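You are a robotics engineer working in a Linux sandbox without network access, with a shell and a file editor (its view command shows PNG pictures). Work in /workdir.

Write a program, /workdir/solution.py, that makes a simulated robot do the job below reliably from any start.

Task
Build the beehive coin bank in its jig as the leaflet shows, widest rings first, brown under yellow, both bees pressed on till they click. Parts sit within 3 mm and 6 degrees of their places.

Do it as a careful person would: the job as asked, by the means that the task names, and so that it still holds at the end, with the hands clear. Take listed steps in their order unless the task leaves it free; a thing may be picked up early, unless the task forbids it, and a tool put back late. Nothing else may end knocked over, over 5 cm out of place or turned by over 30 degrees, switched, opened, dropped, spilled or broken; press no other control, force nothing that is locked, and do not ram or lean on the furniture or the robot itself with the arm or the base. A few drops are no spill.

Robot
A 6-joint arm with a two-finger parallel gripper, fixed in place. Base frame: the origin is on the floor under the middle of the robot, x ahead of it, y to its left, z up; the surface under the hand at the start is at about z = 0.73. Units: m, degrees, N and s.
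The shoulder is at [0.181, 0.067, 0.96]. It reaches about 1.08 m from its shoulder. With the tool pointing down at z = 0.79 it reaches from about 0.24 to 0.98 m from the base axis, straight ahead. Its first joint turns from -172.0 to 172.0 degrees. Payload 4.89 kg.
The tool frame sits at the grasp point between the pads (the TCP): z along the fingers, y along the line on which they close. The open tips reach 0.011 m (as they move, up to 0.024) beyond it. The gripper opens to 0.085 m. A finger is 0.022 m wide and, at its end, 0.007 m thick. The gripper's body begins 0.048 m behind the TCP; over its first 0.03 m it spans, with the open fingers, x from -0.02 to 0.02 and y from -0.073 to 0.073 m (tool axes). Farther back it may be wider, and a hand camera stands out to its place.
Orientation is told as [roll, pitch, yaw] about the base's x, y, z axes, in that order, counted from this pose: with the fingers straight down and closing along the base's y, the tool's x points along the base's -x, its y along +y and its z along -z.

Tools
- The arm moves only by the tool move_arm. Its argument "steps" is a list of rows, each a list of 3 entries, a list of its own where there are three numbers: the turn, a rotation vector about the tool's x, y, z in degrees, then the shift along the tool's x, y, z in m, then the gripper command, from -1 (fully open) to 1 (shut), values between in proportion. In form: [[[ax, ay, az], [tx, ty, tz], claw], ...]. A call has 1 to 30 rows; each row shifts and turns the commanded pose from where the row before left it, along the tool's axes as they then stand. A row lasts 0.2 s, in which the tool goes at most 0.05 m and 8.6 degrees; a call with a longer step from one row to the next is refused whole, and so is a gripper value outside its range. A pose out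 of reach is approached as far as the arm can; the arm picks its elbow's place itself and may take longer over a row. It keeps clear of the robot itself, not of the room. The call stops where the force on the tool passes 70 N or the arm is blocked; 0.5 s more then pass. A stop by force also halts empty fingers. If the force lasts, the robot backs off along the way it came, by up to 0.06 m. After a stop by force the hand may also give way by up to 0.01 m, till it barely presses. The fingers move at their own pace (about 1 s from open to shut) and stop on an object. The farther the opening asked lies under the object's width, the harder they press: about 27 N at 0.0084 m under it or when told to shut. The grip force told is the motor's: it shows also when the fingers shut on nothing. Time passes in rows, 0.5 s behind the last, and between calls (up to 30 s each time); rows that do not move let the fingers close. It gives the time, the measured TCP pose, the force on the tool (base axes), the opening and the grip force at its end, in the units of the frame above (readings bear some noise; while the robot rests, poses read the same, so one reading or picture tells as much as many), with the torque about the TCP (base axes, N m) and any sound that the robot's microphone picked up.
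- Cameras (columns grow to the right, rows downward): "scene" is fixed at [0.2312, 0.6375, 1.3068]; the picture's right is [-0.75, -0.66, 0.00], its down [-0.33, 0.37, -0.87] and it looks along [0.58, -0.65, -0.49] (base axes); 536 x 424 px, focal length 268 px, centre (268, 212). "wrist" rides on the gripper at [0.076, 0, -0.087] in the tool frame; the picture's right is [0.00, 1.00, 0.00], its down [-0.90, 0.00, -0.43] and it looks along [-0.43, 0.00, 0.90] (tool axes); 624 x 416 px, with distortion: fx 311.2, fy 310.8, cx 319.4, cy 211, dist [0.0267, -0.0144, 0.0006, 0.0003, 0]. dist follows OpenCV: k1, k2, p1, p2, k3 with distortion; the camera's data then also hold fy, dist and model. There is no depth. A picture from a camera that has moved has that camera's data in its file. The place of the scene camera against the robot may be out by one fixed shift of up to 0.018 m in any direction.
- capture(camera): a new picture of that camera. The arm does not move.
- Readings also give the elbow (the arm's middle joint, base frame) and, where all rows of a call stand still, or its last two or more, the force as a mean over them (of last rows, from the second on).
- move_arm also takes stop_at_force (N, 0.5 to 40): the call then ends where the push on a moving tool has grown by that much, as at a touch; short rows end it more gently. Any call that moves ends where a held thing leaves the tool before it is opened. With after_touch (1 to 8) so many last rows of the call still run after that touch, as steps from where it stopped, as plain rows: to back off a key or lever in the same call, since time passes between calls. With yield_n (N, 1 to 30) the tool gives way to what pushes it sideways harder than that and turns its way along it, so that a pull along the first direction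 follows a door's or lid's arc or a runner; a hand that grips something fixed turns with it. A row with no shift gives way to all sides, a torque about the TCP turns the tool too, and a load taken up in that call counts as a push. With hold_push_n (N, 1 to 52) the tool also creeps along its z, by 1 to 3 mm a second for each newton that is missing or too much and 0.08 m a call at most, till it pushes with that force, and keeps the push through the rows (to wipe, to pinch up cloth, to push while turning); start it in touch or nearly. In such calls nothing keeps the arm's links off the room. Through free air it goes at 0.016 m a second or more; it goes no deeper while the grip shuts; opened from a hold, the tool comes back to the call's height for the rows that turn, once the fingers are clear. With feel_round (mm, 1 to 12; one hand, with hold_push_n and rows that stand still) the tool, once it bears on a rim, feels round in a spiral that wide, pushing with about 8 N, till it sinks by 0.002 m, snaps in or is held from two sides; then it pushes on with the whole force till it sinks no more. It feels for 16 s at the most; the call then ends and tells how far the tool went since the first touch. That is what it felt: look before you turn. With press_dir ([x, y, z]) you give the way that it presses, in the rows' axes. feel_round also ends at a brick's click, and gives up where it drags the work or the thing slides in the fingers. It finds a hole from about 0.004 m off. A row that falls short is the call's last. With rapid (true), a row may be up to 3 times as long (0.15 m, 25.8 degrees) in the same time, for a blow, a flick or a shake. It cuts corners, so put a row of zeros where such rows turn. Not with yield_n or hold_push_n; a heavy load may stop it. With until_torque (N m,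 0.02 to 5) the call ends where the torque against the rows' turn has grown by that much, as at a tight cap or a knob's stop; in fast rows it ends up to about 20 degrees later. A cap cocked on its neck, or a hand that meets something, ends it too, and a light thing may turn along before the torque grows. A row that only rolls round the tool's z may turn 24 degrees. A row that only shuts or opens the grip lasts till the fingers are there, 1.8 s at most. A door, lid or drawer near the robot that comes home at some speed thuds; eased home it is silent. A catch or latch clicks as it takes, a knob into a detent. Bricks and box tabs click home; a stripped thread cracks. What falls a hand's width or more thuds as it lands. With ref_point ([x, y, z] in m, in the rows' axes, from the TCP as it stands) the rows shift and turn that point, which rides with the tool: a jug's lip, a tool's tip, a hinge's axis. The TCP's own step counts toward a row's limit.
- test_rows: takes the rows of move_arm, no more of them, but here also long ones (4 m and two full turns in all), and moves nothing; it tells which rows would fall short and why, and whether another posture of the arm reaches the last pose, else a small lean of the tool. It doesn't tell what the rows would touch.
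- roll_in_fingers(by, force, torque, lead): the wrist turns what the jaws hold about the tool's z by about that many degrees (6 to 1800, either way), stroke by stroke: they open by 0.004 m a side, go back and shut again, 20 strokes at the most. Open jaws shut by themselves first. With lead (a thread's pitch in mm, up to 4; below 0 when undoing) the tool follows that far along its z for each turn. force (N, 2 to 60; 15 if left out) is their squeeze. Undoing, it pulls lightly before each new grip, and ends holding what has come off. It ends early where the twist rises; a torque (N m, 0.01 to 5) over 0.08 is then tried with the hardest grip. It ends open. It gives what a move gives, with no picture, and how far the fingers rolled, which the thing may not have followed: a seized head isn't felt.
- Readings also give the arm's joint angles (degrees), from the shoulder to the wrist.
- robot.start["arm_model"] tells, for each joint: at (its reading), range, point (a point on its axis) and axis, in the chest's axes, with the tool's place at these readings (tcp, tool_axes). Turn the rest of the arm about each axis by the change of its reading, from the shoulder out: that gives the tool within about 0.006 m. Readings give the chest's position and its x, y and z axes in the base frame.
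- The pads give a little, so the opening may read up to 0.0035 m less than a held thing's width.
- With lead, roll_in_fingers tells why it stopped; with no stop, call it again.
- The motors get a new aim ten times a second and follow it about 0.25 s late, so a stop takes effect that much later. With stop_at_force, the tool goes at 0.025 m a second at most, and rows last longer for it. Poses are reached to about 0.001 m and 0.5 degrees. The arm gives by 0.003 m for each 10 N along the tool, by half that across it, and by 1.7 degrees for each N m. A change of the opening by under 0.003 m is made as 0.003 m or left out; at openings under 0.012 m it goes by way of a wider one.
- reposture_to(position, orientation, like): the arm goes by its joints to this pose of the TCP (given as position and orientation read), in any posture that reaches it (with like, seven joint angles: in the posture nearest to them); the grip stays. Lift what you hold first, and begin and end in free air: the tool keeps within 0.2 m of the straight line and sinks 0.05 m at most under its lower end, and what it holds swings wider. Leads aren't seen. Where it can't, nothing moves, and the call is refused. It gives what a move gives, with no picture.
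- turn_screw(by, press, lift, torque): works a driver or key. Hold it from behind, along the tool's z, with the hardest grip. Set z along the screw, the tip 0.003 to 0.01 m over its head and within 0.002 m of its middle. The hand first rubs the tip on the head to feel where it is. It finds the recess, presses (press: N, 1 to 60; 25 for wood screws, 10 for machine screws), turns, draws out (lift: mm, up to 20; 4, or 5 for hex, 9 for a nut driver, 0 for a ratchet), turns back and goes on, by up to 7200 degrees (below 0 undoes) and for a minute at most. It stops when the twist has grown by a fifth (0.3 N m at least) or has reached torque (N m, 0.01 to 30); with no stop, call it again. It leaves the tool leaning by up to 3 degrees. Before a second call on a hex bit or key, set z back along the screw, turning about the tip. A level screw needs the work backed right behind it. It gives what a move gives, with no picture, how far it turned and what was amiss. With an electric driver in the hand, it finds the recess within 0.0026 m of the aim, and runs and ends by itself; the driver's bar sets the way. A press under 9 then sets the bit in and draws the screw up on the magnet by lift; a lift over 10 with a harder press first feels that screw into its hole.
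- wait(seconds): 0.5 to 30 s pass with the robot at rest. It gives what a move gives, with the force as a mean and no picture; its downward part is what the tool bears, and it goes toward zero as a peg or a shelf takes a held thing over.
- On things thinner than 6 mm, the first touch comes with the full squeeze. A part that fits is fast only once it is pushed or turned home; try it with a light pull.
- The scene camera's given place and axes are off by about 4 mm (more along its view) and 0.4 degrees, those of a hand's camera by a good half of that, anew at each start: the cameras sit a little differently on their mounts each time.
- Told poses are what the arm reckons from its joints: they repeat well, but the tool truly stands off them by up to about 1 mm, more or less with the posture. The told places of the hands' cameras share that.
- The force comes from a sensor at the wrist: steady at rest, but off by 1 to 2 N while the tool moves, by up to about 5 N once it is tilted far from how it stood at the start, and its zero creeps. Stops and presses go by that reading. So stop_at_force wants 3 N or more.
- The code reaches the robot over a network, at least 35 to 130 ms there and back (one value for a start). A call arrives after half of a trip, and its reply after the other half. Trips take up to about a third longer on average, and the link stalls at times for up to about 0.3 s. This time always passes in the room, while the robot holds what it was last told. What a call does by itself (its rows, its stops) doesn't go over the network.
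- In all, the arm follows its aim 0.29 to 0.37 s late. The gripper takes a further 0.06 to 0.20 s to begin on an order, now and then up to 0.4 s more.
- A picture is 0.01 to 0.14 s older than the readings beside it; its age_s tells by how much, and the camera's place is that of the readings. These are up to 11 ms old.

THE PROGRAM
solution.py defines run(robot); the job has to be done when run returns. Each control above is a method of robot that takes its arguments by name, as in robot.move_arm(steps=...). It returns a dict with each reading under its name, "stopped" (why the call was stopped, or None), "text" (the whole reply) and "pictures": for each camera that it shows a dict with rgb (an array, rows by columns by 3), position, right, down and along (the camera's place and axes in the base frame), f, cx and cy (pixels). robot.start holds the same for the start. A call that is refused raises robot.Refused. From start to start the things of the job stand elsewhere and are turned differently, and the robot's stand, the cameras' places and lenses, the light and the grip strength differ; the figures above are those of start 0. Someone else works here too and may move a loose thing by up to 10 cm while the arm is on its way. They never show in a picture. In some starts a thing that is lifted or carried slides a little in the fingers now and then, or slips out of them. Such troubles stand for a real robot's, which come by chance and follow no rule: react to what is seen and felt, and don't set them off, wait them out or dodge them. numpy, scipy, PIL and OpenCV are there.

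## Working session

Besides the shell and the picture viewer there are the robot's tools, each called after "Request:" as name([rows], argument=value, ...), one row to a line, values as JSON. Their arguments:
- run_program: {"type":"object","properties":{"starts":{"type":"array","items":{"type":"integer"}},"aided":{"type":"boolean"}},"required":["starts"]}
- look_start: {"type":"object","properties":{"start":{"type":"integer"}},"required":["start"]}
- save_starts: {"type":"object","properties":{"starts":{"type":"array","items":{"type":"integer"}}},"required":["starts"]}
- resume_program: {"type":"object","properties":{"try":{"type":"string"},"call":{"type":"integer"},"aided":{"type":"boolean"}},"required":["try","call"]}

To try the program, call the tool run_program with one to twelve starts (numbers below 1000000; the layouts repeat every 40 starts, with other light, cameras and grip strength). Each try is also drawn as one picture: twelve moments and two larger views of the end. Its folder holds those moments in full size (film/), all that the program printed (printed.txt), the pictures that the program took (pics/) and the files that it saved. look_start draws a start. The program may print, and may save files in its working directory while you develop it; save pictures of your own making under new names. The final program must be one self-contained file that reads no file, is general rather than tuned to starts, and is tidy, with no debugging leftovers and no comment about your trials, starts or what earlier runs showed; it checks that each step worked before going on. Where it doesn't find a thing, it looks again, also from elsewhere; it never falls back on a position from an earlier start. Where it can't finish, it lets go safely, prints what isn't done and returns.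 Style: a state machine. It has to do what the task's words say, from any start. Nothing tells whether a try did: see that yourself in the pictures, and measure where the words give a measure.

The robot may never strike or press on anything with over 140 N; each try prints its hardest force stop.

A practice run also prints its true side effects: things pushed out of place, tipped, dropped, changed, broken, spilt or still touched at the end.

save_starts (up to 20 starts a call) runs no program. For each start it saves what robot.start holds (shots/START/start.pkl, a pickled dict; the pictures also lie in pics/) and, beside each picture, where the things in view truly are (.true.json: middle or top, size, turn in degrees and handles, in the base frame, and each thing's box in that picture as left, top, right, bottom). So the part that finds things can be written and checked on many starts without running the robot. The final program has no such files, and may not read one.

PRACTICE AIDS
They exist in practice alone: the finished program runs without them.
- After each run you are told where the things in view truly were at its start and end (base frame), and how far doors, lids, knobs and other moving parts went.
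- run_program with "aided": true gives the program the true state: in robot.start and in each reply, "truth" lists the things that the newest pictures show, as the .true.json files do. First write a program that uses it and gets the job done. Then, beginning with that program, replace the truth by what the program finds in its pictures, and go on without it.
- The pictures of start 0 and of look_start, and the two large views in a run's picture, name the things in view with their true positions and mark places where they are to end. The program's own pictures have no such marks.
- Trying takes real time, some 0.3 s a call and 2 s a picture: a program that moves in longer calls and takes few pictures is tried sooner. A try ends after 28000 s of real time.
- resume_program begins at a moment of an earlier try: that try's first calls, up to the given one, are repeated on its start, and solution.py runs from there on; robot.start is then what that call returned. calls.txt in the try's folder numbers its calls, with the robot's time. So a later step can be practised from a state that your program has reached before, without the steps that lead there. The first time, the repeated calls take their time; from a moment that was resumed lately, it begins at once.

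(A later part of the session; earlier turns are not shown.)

View /tmp/a.png

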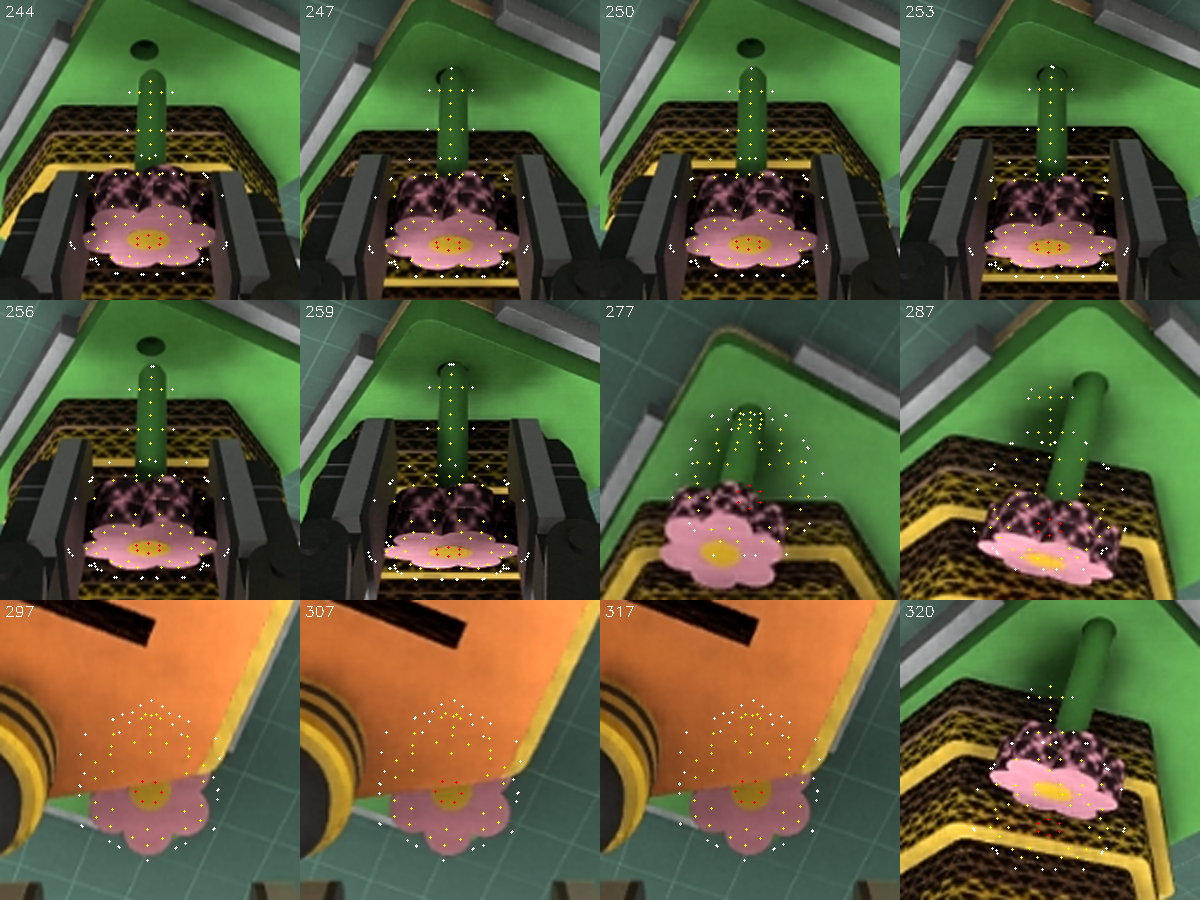

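```bash
cd /workdir && wc -l src/*.py && cat src/10_head.py src/20_view.py
```

```text
  169 src/10_head.py
  100 src/20_view.py
  140 src/30_shapes.py
  136 src/40_fit.py
  127 src/50_arm.py
  153 src/60_parts.py
  190 src/70_bench.py
  413 src/80_build.py
 1428 total
"""Builds the beehive coin bank on its plinth, in the order of the leaflet.

The wrist camera is first calibrated on the plinth. A state machine then takes each part through
find, grasp, carry, fit and verify, and goes back to find whenever a check fails.
Poses are 4 x 4 matrices in the base frame; lengths are in metres and angles in degrees.
"""
from copy import copy
from dataclasses import dataclass, field

import cv2
import numpy as np
from scipy.ndimage import gaussian_filter1d, uniform_filter1d
from scipy.optimize import least_squares
from scipy.spatial import cKDTree
from scipy.spatial.transform import Rotation

# The kit. A part's frame has its z along the dowels and its y from one dowel to the other.
TABLE_Z = 0.73
WORK_AREA_MIDDLE, WORK_AREA_HALF = (0.7, 0.0), (0.4, 0.6)
BOARD_HALF, BOARD_HEIGHT = (0.16, 0.35), 0.020
PLINTH_HALF, PLINTH_HEIGHT = (0.055, 0.085), 0.018
JIG_WALL, JIG_HEIGHT = 0.007, 0.010
DOWEL_Y, DOWEL_RADIUS, DOWEL_TOP = 0.022, 0.004, 0.139
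HOLE_RADIUS = 0.00435
CARD = 0.012
RING_RADII, RING_WALL, WINDOW_HALF_WIDTH = (0.0583, 0.0523, 0.0463, 0.0403), 0.0133, 0.01335
ROOF_RADIUS, SLOT_HALF = 0.0343, (0.0158, 0.0018)
BEE_RADIUS, BEE_HEIGHT, BEE_SOCKET = 0.009, 0.026, 0.011
FLOWER_RADIUS, FLOWER_LENGTH = 0.0155, 0.052
FLOWER_HOLE, FLOWER_HOLE_DEPTH = (-0.036, 0.068), 0.012
STAND_HALF, STAND_HEIGHT = 0.012, 0.012
LEAFLET_FOOT, LEAFLET_LEAN, LEAFLET_HALF_WIDTH, LEAFLET_HEIGHT = 0.172, 25, 0.3, 0.27

FINGER_HALF_WIDTH, FULL_OPENING = 0.011, 0.085
LOOK_BACK = 0.06        # the hand looks at a part from this far behind its grasp
ENOUGH_ROOM = 0.006     # between the hand and what stands round it
YAW_LIMIT, LEAN_LIMIT = 128, 62
MOST_TRIES, MOST_SETBACKS = 20, 4

UP = np.array([0.0, 0.0, 1.0])
FLAT = (1, 1, 0, 0, 0, 1)       # the freedoms of a thing on a level floor
TOOL_DOWN = np.diag([-1.0, 1.0, -1.0, 1.0])


# ---------------------------------------------------------------- poses

def pose(shift=(0, 0, 0), turn=(0, 0, 0)):
    """A pose from a shift and a rotation vector."""
    matrix = np.eye(4)
    matrix[:3, :3] = Rotation.from_rotvec(turn, degrees=True).as_matrix()
    matrix[:3, 3] = shift
    return matrix


def spin(angle):
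    return pose(turn=(0, 0, angle))


def placed(matrix, position):
    result = matrix.copy()
    result[:3, 3] = position
    return result


def shifted(matrix, shift):
    return placed(matrix, matrix[:3, 3] + shift)


def raised(matrix, rise):
    return shifted(matrix, rise * UP)


def backed(tool, length):
    return tool @ pose(-length * UP)


def at_height(matrix, z):
    return raised(matrix, z - matrix[2, 3])


def inverse(matrix):
    return np.linalg.inv(matrix)


def transform(matrix, points):
    return np.asarray(points) @ matrix[:3, :3].T + matrix[:3, 3]


def nudged(matrix, step):
    """The pose shifted by step[:3] and turned about its own origin by step[3:], in base axes."""
    return placed(pose(turn=step[3:]) @ matrix, matrix[:3, 3] + step[:3])


def turn_between(a, b):
    return Rotation.from_matrix(a[:3, :3].T @ b[:3, :3]).as_rotvec(degrees=True)


def angle_between(a, b):
    return float(np.linalg.norm(turn_between(a, b)))


def distance(a, b):
    return float(np.linalg.norm(a[:3, 3] - b[:3, 3]))


def tilt(matrix):
    return float(np.degrees(np.arccos(np.clip(matrix[2, 2], -1, 1))))


def heading(matrix):
    return float(np.degrees(np.arctan2(-matrix[0, 1], matrix[1, 1])))


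def wrap(angle, period=360):
    return (angle + period / 2) % period - period / 2


def unit(vectors):
    return vectors / (np.linalg.norm(vectors, axis=-1, keepdims=True) + 1e-12)


def tool_pose(position, yaw):
    """The tool pointing straight down."""
    return pose(position, (0, 0, yaw)) @ TOOL_DOWN


def yaw_and_lean(tool):
    """The tool's yaw about the vertical, and the rotation vector by which it leans from straight down."""
    x, y, z, w = Rotation.from_matrix((tool @ TOOL_DOWN)[:3, :3]).as_quat()
    yaw = wrap(2 * np.degrees(np.arctan2(z, w)))
    return yaw, turn_between(spin(yaw), tool @ TOOL_DOWN)


def lean_of(tool):
    return tilt(tool @ TOOL_DOWN)


def levelled(matrix):
    return pose(matrix[:3, 3], (0, 0, heading(matrix)))


# ---------------------------------------------------------------- the shape of the hand

def tip_reach(opening):
    """How far the finger tips stand beyond the TCP."""
    return float(np.sqrt(0.05715 ** 2 - (opening / 2 - 0.0049) ** 2)) - 0.0329


def finger_boxes(opening):
    """Boxes (low corner, high corner) in the tool frame that cover both fingers and their links."""
    tip, gap = tip_reach(opening), opening / 2
    one = [((-FINGER_HALF_WIDTH, gap, tip - 0.039), (FINGER_HALF_WIDTH, gap + 0.008, tip)),
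           ((-0.008, gap, tip - 0.039), (0.008, gap + 0.014, tip - 0.014)),
           ((-0.014, gap, tip - 0.052), (0.014, gap + 0.027, tip - 0.034)),
           ((-0.019, gap - 0.002, tip - 0.075), (0.019, min(gap + 0.043, 0.073), tip - 0.048))]
    other = [((lo[0], -hi[1], lo[2]), (hi[0], -lo[1], hi[2])) for lo, hi in one]
    return np.array(one + other)


BODY_BOXES = np.array([((-0.020, -0.073, -0.090), (0.020, 0.073, -0.048)),
                       ((-0.036, -0.040, -0.150), (0.036, 0.040, -0.072)),
                       ((0.030, -0.024, -0.125), (0.098, 0.024, -0.074)),
                       ((-0.058, -0.022, -0.135), (-0.030, 0.022, -0.085)),
                       ((-0.045, -0.045, -0.300), (0.045, 0.045, -0.150))])


def box_corners(box):
    return np.array([(x, y, z) for x in box[:, 0] for y in box[:, 1] for z in box[:, 2]])


# ---------------------------------------------------------------- pictures

# Colours in the plane of log(R/G) and log(B/G): hue range, saturation range, least brightness.
COLOURS = {"green": ((-141, -106), (0.58, 9), 30),
           "yellow": ((-102, -68), (0.48, 9), 88),
           "amber": ((-104, -58), (0.46, 9), 40),
           "brown": ((-70, -8), (0.20, 0.80), 42),
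           "orange": ((-68, -28), (0.58, 9), 55),
           "stem": ((-141, -100), (0.50, 9), 16),
           "pink": ((-18, 62), (0.12, 9), 62),
           "dusky pink": ((-24, 66), (0.10, 9), 22),
           "blue": ((98, 164), (0.32, 9), 42),
           "dusky blue": ((98, 168), (0.26, 9), 14)}


def ramp(value, middle, width):
    return np.clip((value - middle) / width + 0.5, 0, 1)


def sample(image, pixels):
    """Bilinear values of an image at an array of pixel positions."""
    flat = np.nan_to_num(pixels).reshape(-1, 2).astype(np.float32)
    padded = np.resize(flat, (-(-len(flat) // 512), 512, 2))
    values = cv2.remap(image, padded, None, cv2.INTER_LINEAR)
    return values.reshape(-1, *image.shape[2:])[:len(flat)].reshape(pixels.shape[:-1] + image.shape[2:])


def camera_pose(picture):
    axes = np.array([picture["right"], picture["down"], picture["along"]], float).T
    return pose(picture["position"], Rotation.from_matrix(axes).as_rotvec(degrees=True))


class View:
    """A picture with its camera. A wrist picture also knows what the fingers hide."""

    def __init__(self, picture, correction=np.eye(4), fingers=()):
        self.picture, self.fingers = picture, fingers
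        self.image = np.asarray(picture["rgb"], np.float32)
        self.told = camera_pose(picture)
        self.camera = self.told @ correction
        self.focal = np.array([picture["f"], picture.get("fy", picture["f"])], float)
        self.centre = np.array([picture["cx"], picture["cy"]], float)
        self.lens = np.array(picture.get("dist", np.zeros(5)), float)
        self.maps = {}
        self.clear = np.zeros(self.image.shape[:2], np.float32)
        self.clear[3:-3, 3:-3] = 1
        self.clear = self.without(fingers).clear

    @property
    def eye(self):
        return self.camera[:3, 3]

    def without(self, bodies):
        """The same view, in which no fit looks at the hulls of these sets of points."""
        view = copy(self)
        view.clear = self.clear.copy()
        for points in bodies:
            points = points[(points - self.eye) @ self.camera[:3, 2] > 0.005]
            if len(points):
                hull = cv2.convexHull(np.round(self.project(points)).astype(np.int32))
                cv2.fillConvexPoly(view.clear, hull, 0)
                cv2.polylines(view.clear, [hull], True, 0, 3)
        return view

    def project(self, points):
        local = (points - self.eye) @ self.camera[:3, :3]
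        depth = np.maximum(local[..., 2], 1e-3)
        x, y = np.clip(local[..., 0] / depth, -1.6, 1.6), np.clip(local[..., 1] / depth, -1.3, 1.3)
        k1, k2, p1, p2, k3 = self.lens
        r2 = x * x + y * y
        gain = 1 + r2 * (k1 + r2 * (k2 + r2 * k3))
        bent = np.stack([x * gain + 2 * p1 * x * y + p2 * (r2 + 2 * x * x),
                         y * gain + p1 * (r2 + 2 * y * y) + 2 * p2 * x * y], -1)
        return bent * self.focal + self.centre

    def pixels_per_metre(self, point):
        return self.focal[0] / max(np.linalg.norm(point - self.eye), 0.02)

    def colour(self, name, blur=0):
        """How much each pixel is of the named colour, from 0 to 1."""
        if (name, blur) not in self.maps:
            self.maps[name, blur] = (cv2.GaussianBlur(self.colour(name), (0, 0), blur) if blur
                                     else self.classify(name).astype(np.float32))
        return self.maps[name, blur]

    def classify(self, name):
        smooth = cv2.GaussianBlur(self.image, (0, 0), 0.7)
        logs = np.log(smooth + 3)
        a, b = logs[..., 0] - logs[..., 1], logs[..., 2] - logs[..., 1]
        brightness, saturation = smooth.max(2), np.hypot(a, b)
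        if name == "black":
            return ramp(-brightness, -88, 40) * ramp(a, -0.18, 0.14) * ramp(-saturation, -0.6, 0.3)
        if name == "pale":
            return ramp(smooth.min(2), 70, 40) * ramp(a, -0.14, 0.12) * ramp(b, -0.45, 0.2)
        hues, saturations, least = COLOURS[name]
        hue = np.degrees(np.arctan2(b, a))
        return (ramp(hue, hues[0], 8) * ramp(-hue, -hues[1], 8) * ramp(saturation, saturations[0], 0.12)
                * ramp(-saturation, -saturations[1], 0.12) * ramp(brightness, least, 0.45 * least))
```

```bash
cd /workdir && cat src/30_shapes.py src/40_fit.py src/50_arm.py
```

```text
# ---------------------------------------------------------------- what the parts look like

@dataclass
class Shape:
    """A part's looks and bulk in its own frame, whose origin is the middle of its underside."""
    colour: str
    height: float
    solid: np.ndarray                              # points on its surface
    marks: list                                    # (colour, points, normals, weight) on its surface
    rim: tuple = None                              # (points, outward normals) round its top face
    balls: list = field(default_factory=list)      # (centre, radius) of what hides its own marks
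    rests: list = field(default_factory=list)      # the poses in which it rests on a floor at z = 0
    halo: list = field(default_factory=list)       # marks just off its surface, which count at its outline

    @property
    def middle(self):
        return self.height / 2 * UP


def circle(count):
    angles = np.arange(count) * 2 * np.pi / count
    return np.c_[np.cos(angles), np.sin(angles), np.zeros(count)]


def round_rim(centre, radius, outward=1, count=12):
    return np.array([*centre, 0]) + radius * circle(count), outward * circle(count)


def straight_rim(corners, trim, outward=1):
    """Points along a polygon that is listed counter-clockwise, short of its corners."""
    corners = np.c_[corners, np.zeros(len(corners))]
    points, normals = [], []
    for start, end in zip(corners, np.roll(corners, -1, axis=0)):
        length, along = np.linalg.norm(end - start), unit(end - start)
        for step in np.linspace(trim, length - trim, int(length / 0.004)) if length > 3 * trim + 0.004 else []:
            points.append(start + step * along)
            normals.append(outward * np.cross(along, UP))
    return np.array(points), np.array(normals)


def rectangle(half_x, half_y):
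    return np.array([(half_x, half_y), (-half_x, half_y), (-half_x, -half_y), (half_x, -half_y)])


def hexagon(radius):
    return radius * circle(6)[:, [1, 0]][::-1]


def joined(rims, z):
    return np.vstack([rim[0] for rim in rims]) + z * UP, np.vstack([rim[1] for rim in rims])


def upward(points):
    return np.tile(UP, (len(points), 1))


def column(centre, radius, low, high):
    heights = np.linspace(low, high, 2 + int((high - low) / 0.005))
    return np.vstack([np.array([*centre, z]) + radius * circle(12) for z in heights])


def prism(corners, height):
    outline = straight_rim(corners, 0)[0]
    return np.vstack([outline + z * UP for z in (0, height / 2, height)]
                     + [outline[::2] * scale + height * UP for scale in np.arange(0.1, 1, 0.15)])


def tipped(middle, height, angle):
    """A part tipped from upright by this angle, with its middle at this height."""
    return pose(height * UP, (0, angle, 0)) @ pose(-middle * UP)


def apothem(radius):
    return radius * np.cos(np.pi / 6)


def plate_shape(colour, radius, window):
    """Its colour shows inside its rim, and not outside, except on the walls that face the eye."""
    holes = [round_rim((0, side * DOWEL_Y), HOLE_RADIUS, -1) for side in (-1, 1)]
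    foot, outward = straight_rim(hexagon(radius), 0.005)
    rim = points, normals = joined([(foot, outward), straight_rim(rectangle(*window), 0.002, -1), *holes], CARD)
    marks = [(colour, (points - 0.0025 * normals)[::3], upward(points)[::3], 1.0),
             (colour, (points + 0.003 * normals)[1::3], unit(UP - 0.7 * normals)[1::3], -1.0),
             (colour, (foot + 0.003 * outward)[::4], outward[::4], -0.6)]
    rests = [np.eye(4)] + [tipped(CARD / 2, apothem(radius) * np.sin(np.radians(angle)) + 0.003, -angle) @ spin(roll)
                           for angle in (40, 70) for roll in (0, 60, 120)]
    return Shape(colour, CARD, prism(hexagon(radius), CARD), marks, rim, rests=rests)


def plinth_shape():
    corners = rectangle(*PLINTH_HALF)
    holes = [round_rim((FLOWER_HOLE[0], side * FLOWER_HOLE[1]), HOLE_RADIUS, -1) for side in (-1, 1)]
    points, normals = joined([straight_rim(corners, 0.009)], PLINTH_HEIGHT)
    margins = np.resize([0.004, 0.016, 0.010], len(points))[:, None] * normals
    marks = [("green", (points - margins)[::2], upward(points)[::2], 1.0),
             ("green", (points + margins)[1::2], upward(points)[1::2], -1.0)]
    rim = joined([straight_rim(corners, 0.009), *holes], PLINTH_HEIGHT)
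    return Shape("green", PLINTH_HEIGHT, prism(corners, PLINTH_HEIGHT), marks, rim, rests=[np.eye(4)])


def bee_shape():
    around, head, head_radius = circle(16), np.array([0, 0, BEE_HEIGHT - 0.008]), 0.008

    def bands(*heights):
        return np.vstack([BEE_RADIUS * around + z * UP for z in heights]), np.tile(around, (len(heights), 1))

    shoulder = (BEE_RADIUS - 0.001) * around + 0.014 * UP
    crown = unit(np.vstack([around + lift * UP for lift in (0, 0.6, 1.8)]))
    wings = np.array([(0, side * y, z) for side in (-1, 1) for y, z in ((0.009, 0.0245), (0.0115, 0.024), (0.012, 0.021))])
    marks = [("amber", *bands(0.001, 0.0068, 0.0125), 0.9), ("black", *bands(0.0039, 0.0097), 0.5),
             ("amber", shoulder, upward(shoulder), 0.4), ("black", head + head_radius * crown, crown, 0.5),
             ("amber", head + head_radius * crown, crown, -0.8), ("pale", wings, np.zeros_like(wings), 0.12)]
    balls = [(head, head_radius - 0.0005), (0.007 * UP, 0.0065)]
    rests = [np.eye(4)] + [tipped(BEE_HEIGHT / 2, BEE_RADIUS, 90) @ spin(roll) for roll in (0, 45, 90, 135)]
    return Shape("amber", BEE_HEIGHT, column((0, 0), BEE_RADIUS, 0, BEE_HEIGHT), marks, None, balls, rests)


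def flower_shape(colour):
    petals, top, under = 0.0098 * circle(6)[:, [1, 0, 2]], FLOWER_LENGTH * UP, (FLOWER_LENGTH - CARD) * UP
    outward = np.vstack([transform(spin(angle), unit(petals)) for angle in (0, -56, 56, -28, 28)])
    outline, dusky = np.tile(petals, (5, 1)) + 0.0063 * outward, f"dusky {colour}"
    face, heart = np.vstack([petals, (outline - 0.002 * outward)[:18]]), 0.003 * circle(6) + top
    sides = np.vstack([(outline - 0.001 * outward)[:18] + level for level in (top - 0.002 * UP, under + 0.002 * UP)])
    stem = np.linspace(0.001, 0.038, 9)[:, None] * UP
    marks = [(dusky, face + top, upward(face), 0.6), ("amber", heart, upward(heart), 0.25),
             (dusky, face + under, -upward(face), 0.6), ("amber", face + under, -upward(face), -0.8),
             (dusky, sides, np.tile(outward[:18], (2, 1)), 0.8), ("stem", stem, np.zeros_like(stem), 0.4)]
    edge, slope = joined([(outline[:18] + (top if lift > 0 else under), unit(outward[:18] + lift * UP))
                          for lift in (-9, -1.5, -0.55, -0.1, 0.1, 0.55, 1.5, 9)], 0)
    around, axis = np.tile(circle(12), (3, 1)), np.repeat(stem[1::3], 12, axis=0)
    tip = unit(around[:12] - 2 * UP)
    halo = [(dusky, edge + 0.002 * slope, slope, -3.0), ("stem", 0.0025 * tip, tip, -0.3),
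            ("stem", axis + 0.0032 * around, around, 0.8), ("stem", axis + 0.0062 * around, around, -1.2)]
    balls = [(centre + (top + under) / 2, 0.0059) for centre in (*petals, 0 * UP)]
    solid = np.vstack([column((0, 0), FLOWER_RADIUS, FLOWER_LENGTH - CARD, FLOWER_LENGTH),
                       column((0, 0), DOWEL_RADIUS, 0, FLOWER_LENGTH)])
    rests = [np.eye(4), tipped(FLOWER_LENGTH / 2, 0.0100, 75), tipped(FLOWER_LENGTH / 2, FLOWER_LENGTH / 2, 180)]
    return Shape(colour, FLOWER_LENGTH, solid, marks, (outline + top, outward), balls, rests, halo)


# ---------------------------------------------------------------- fitting shapes to pictures

def moved_points(poses, points):
    return np.swapaxes(poses[:, :3, :3] @ points.T, 1, 2) + poses[:, None, :3, 3]


def exposure(shape, eyes, points, normals, in_halo):
    """How well each mark shows to each eye, from 0 to 1: turned to it, or in the halo, grazed by its ray."""
    rays = unit(eyes[:, None] - points)
    facing = (rays * normals).sum(-1)
    shown = ramp(-abs(facing), -0.25, 0.5) if in_halo else np.where(normals.any(axis=1), ramp(facing, 0.25, 0.3), 1.0)
    for centre, radius in shape.balls:
        along = (rays * (centre - points)).sum(-1)
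        misses = ((centre - points) ** 2).sum(-1) - along ** 2 > radius ** 2
        shown = shown * (misses if in_halo else misses | (along < 0))
    return shown


def likeness(shape, poses, views, blur):
    """For each pose, how far the pictures agree with the shape, from -1 to 1."""
    gain, seen = np.zeros(len(poses)), np.zeros(len(poses))
    for view in views:
        sigma = 2 ** round(np.log2(np.clip(blur * view.pixels_per_metre(poses[0, :3, 3]), 0.5, 8)))
        eyes = ((view.eye - poses[:, :3, 3])[:, None] @ poses[:, :3, :3])[:, 0]
        for index, (colour, points, normals, weight) in enumerate(shape.marks + shape.halo):
            pixels = view.project(moved_points(poses, points))
            shown = sample(view.clear, pixels) * exposure(shape, eyes, points, normals, index >= len(shape.marks))
            gain += weight * (shown * sample(view.colour(colour, sigma), pixels)).mean(1)
            seen += max(weight, 0) * shown.mean(1)
    return gain / (seen + 0.1)


def anneal(shape, start, views, spread, axes=np.eye(3), blur=0.004, rounds=12, count=120):
    """The likeliest pose near start. spread: shifts along and turns about these axes (0 holds one fixed)."""
    generator, spread = np.random.default_rng(0), np.array(spread, float)
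    pivot, mean, scatter = transform(start, shape.middle), np.zeros(6), np.eye(6)
    for blur in np.geomspace(blur, 0.0005, rounds):
        draws = np.vstack([mean, mean + generator.standard_normal((count, 6)) @ np.linalg.cholesky(scatter).T])
        steps = draws * spread
        turns = Rotation.from_rotvec(steps[:, 3:] @ axes.T, degrees=True).as_matrix()
        poses = np.tile(start, (len(draws), 1, 1))
        poses[:, :3, :3] = turns @ start[:3, :3]
        poses[:, :3, 3] = pivot + steps[:, :3] @ axes.T + turns @ (start[:3, 3] - pivot)
        scores = likeness(shape, poses, views, blur)
        best = np.argsort(0.004 * (draws ** 2).sum(1) - scores)[:count // 7]
        offsets = draws[best] - mean
        mean = draws[best].mean(0)
        scatter = 0.25 * scatter + 0.75 * offsets.T @ offsets / len(best) + 1e-5 * np.eye(6)
    return poses[best[0]], float(scores[best[0]])


def guesses(shape, views, rests, floor, low, high, count):
    """The best few distinct poses on a patch of a floor, among the places where the shape's colour shows."""
    size = float(np.linalg.norm(shape.solid[:, :2], axis=1).max())
    step = float(np.clip(size / 7, 0.003, 0.008))
    grid = transform(floor, np.mgrid[low[0]:high[0] + step:step, low[1]:high[1] + step:step, :1][..., 0].T)
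    colour, coloured_points = shape.marks[0][:2]
    poses = []
    for rest in rests:
        points, coloured = transform(rest, coloured_points), np.zeros(grid.shape[:2], np.float32)
        for view in views:
            pixels = view.project(grid + points[:, 2].mean() * UP)
            coloured = np.maximum(coloured, sample(view.colour(colour, 1), pixels) * sample(view.clear, pixels))
        window = 2 * int(np.linalg.norm(points[:, :2], axis=1).max() / step) + 1
        places = grid[cv2.dilate(coloured, np.ones((window, window), np.uint8)) > 0.4]
        yaws = np.arange(0, 360, 20 if size > 0.02 else 12) if 1 < tilt(rest) < 179 else np.arange(-90, 90, 12 if size > 0.02 else 45)
        for yaw in yaws:
            batch = np.tile(spin(yaw) @ rest, (len(places), 1, 1))
            batch[:, :3, 3] += places
            poses.append(batch)
    poses = np.vstack(poses)
    if not len(poses):
        return []
    scores = np.concatenate([likeness(shape, poses[i:i + 2000], views, 0.7 * step) for i in range(0, len(poses), 2000)])
    chosen = []
    while len(chosen) < count and scores.max() > 0.15:
        chosen.append(poses[scores.argmax()])
        near = np.linalg.norm(poses[:, :3, 3] - chosen[-1][:3, 3], axis=1) < size / 2
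        alike = np.einsum("nij,ij->n", poses[:, :3, :3], chosen[-1][:3, :3]) > 2.4
        scores[near & alike] = -1
    return chosen


def find_edges(shape, where, view, reach):
    """Looks across the rim for the end of the shape's colour.

    Returns the rim points that show such an edge, its pixels and normals, and how many points are in view.
    """
    points, normals = transform(where, shape.rim[0]), shape.rim[1] @ where[:3, :3].T
    pixels = view.project(points)
    along = unit(view.project(points + 1e-4 * np.cross(where[:3, 2], normals)) - pixels)
    across = along[:, ::-1] * [1, -1]
    across *= np.sign((across * (view.project(points + 1e-4 * normals) - pixels)).sum(1))[:, None]
    span = float(np.clip(reach * view.pixels_per_metre(where[:3, 3]), 2, 20))
    offsets = np.arange(-span - 4, span + 4.01, 0.5)
    line = pixels[:, None] + offsets[:, None] * across[:, None]
    profile = sum(sample(view.image, line + side * along[:, None]) for side in (-0.8, 0, 0.8)) / 3
    slope = np.linalg.norm(gaussian_filter1d(profile, 1.3, axis=1, order=1), axis=2)
    colour = uniform_filter1d(sample(view.colour(shape.colour), line), 4, axis=1)
    drop = np.roll(colour, 5, axis=1) * (1.15 - np.roll(colour, -5, axis=1))
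    peaks = (slope >= np.roll(slope, 1, axis=1)) & (slope >= np.roll(slope, -1, axis=1)) & (abs(offsets) <= span)
    merit = peaks * (slope > 1.2) * np.sqrt(slope) * drop * np.exp(-0.5 * (offsets / span) ** 2)
    rows, index = np.arange(len(points)), np.clip(merit.argmax(1), 1, len(offsets) - 2)
    before, peak, after = (slope[rows, index + k] for k in (-1, 0, 1))
    offset = offsets[index] + 0.25 * (before - after) / np.minimum(before - 2 * peak + after, -1e-6)
    edges = pixels + offset[:, None] * across
    in_view = sample(view.clear, pixels) > 0.99
    found = in_view & (merit[rows, index] > 0.45) & (sample(view.clear, edges) > 0.99)
    return shape.rim[0][found], edges[found], across[found], int(in_view.sum())


def misfit(where, view, edges):
    points, pixels, across, _ = edges
    return ((view.project(transform(where, points)) - pixels) * across).sum(1)


def polish(shape, start, views, free=(1, 1, 1, 1, 1, 1), reaches=(0.004, 0.002, 0.001)):
    """Fits the rim to the edges. Returns the pose, and the share and number of rim points that lie on one."""
    scale, where = np.array([0.001, 0.001, 0.001, 1, 1, 1]) * free, start
    for reach in reaches:
        edges = [find_edges(shape, where, view, reach) for view in views]

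        def residuals(step):
            trial = nudged(where, step * scale)
            return np.concatenate([misfit(trial, view, e) for view, e in zip(views, edges)] + [0.1 * step])

        fit = least_squares(residuals, np.zeros(6), loss="cauchy", f_scale=max(0.4, 400 * reach), max_nfev=12)
        where = nudged(where, fit.x * scale)
    hits = int((abs(fit.fun[:-6]) < 0.9).sum())
    return where, hits / max(sum(e[3] for e in edges), 1), hits


def best_polish(shape, starts, views):
    return max((polish(shape, start, views) for start in starts), key=lambda fit: fit[1] * fit[2])


# ---------------------------------------------------------------- the arm

class Reach:
    """How far the arm stretches for a pose of the tool, from the arm's own model."""

    def __init__(self, start):
        model = start["arm_model"]
        points, axes = np.array(model["point"]), np.array(model["axis"])
        self.base = points[0] + start["chest position"]
        self.aside = (points[5] - points[0]) @ axes[1]
        self.length = sum(np.linalg.norm(np.cross(points[b] - points[a], axes[1])) for a, b in ((1, 3), (3, 4)))
        self.wrist = abs((points[6] - points[5]) @ axes[5])
        self.hand = float(np.linalg.norm(np.cross(model["tcp"] - points[5], axes[5])))

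    def joints(self, tool):
        """The three joints of the wrist, from the hand to the forearm."""
        last = tool[:3, 3] - self.hand * tool[:3, 2]
        x, y, _ = last - self.base
        bearing = np.arctan2(y, x) - np.arcsin(min(self.aside / np.hypot(x, y), 1))
        normal = np.array([-np.sin(bearing), np.cos(bearing), 0])
        middle = last - self.wrist * unit(np.cross(tool[:3, 2], normal))
        return np.array([last, middle, middle - self.aside * normal])

    def allows(self, tool):
        return 0.25 < np.linalg.norm(self.joints(tool)[2] - self.base) < self.length - 0.004

    def limit(self, tool, way):
        """The first pose in reach from this one along a direction."""
        for _ in range(60):
            if self.allows(tool):
                break
            tool = shifted(tool, 0.004 * unit(way))
        return tool


class Arm:
    """Moves the tool to poses, and keeps the last readings and the pose that is commanded."""

    def __init__(self, robot):
        self.robot, self.reply = robot, robot.start
        self.reach = Reach(robot.start)
        self.aim = self.pose
        self.claw = -1.0
        self.correction = np.eye(4)
        self.clicks = 0

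    @property
    def pose(self):
        turn = Rotation.from_euler("xyz", self.reply["orientation"], degrees=True).as_rotvec(degrees=True)
        return pose(self.reply["position"], turn) @ TOOL_DOWN

    @property
    def width(self):
        return self.reply["gripper_width"]

    @property
    def lost_hold(self):
        return "left the tool" in (self.reply.get("stopped") or "")

    def send(self, rows, **options):
        """Runs the rows. Returns whether they ran to their end."""
        self.reply = self.robot.move_arm(steps=rows, **options)
        self.clicks += any(sound in str(self.reply.get("heard")) for sound in ("snap", "click"))
        if self.reply["stopped"] or "out of reach" in self.reply["text"]:
            self.aim = self.pose
            return False
        return True

    def still(self, count):
        return [[[0, 0, 0], [0, 0, 0], self.claw]] * count

    def path(self, start, goal, step):
        """Poses along a straight line. The yaw never passes 180 degrees, where the wrist ends."""
        (yaw0, lean0), (yaw1, lean1) = yaw_and_lean(start), yaw_and_lean(goal)
        count = max(distance(start, goal) / step, (abs(yaw1 - yaw0) + np.linalg.norm(lean1 - lean0)) / 8, 1)
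        return [pose(start[:3, 3] + t * (goal[:3, 3] - start[:3, 3]), (0, 0, yaw0 + t * (yaw1 - yaw0)))
                @ pose(turn=lean0 + t * (lean1 - lean0)) @ TOOL_DOWN
                for t in np.linspace(0, 1, int(np.ceil(count)) + 1)[1:]]

    def move(self, *goals, step=0.045, **options):
        """Goes through the goals and comes to rest. Returns whether it got there without a stop."""
        poses = [self.aim]
        for goal in goals:
            if distance(poses[-1], goal) > 1e-4 or angle_between(poses[-1], goal) > 0.05:
                poses += self.path(poses[-1], goal, step) + ([] if options else [goal])
        for first in range(0, len(poses) - 1, 30):
            leg = poses[first:first + 31]
            rows = [[turn_between(a, b).tolist(), (inverse(a) @ b)[:3, 3].tolist(), self.claw]
                    for a, b in zip(leg, leg[1:])]
            if not self.send(rows, **options):
                if "row's line" in self.reply["text"] and len(goals) == 1:
                    way = unit((goals[0] - poses[0])[:3, 3])
                    self.aim = shifted(poses[0], way * ((self.pose - poses[0])[:3, 3] @ way))
                return False
        miss = inverse(poses[-1]) @ self.pose
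        self.aim = poses[-1] @ pose(0.4 * miss[:3, 3], 0.4 * turn_between(np.eye(4), miss))
        return True

    def move_over(self, goal, z):
        """Goes up to the height z, across and down, drawn in where the arm is too short for that."""
        first, last = at_height(self.aim, max(z, self.aim[2, 3])), at_height(goal, max(z, goal[2, 3]))
        inward = [(self.reach.base - corner[:3, 3]) * [1, 1, 0] for corner in (first, last)]
        return self.move(self.reach.limit(first, -UP), self.reach.limit(first, inward[0]),
                         self.reach.limit(last, inward[1]), self.reach.limit(last, -UP), goal)

    def touch(self, goal, force):
        """Goes straight and slowly to the goal. Returns whether it met something on the way."""
        return not self.move(goal, step=0.005, stop_at_force=force)

    def push_down(self, force, **options):
        self.send(self.still(8), hold_push_n=force, press_dir=(self.aim[:3, :3].T @ -UP).tolist(), **options)
        self.aim = self.pose

    def grip(self, opening):
        self.claw = float(np.clip(1 - 2 * opening / FULL_OPENING, -1, 1))
        if not self.send(self.still(1)):
            self.send(self.still(1))

    def look(self):
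        picture = self.robot.capture(camera="wrist")["pictures"]["wrist"]
        fingers = [transform(self.pose, box_corners(box)) for box in finger_boxes(self.width)]
        return View(picture, self.correction, fingers)

    def look_from_the_side(self):
        return View(self.robot.capture(camera="scene")["pictures"]["scene"])
```

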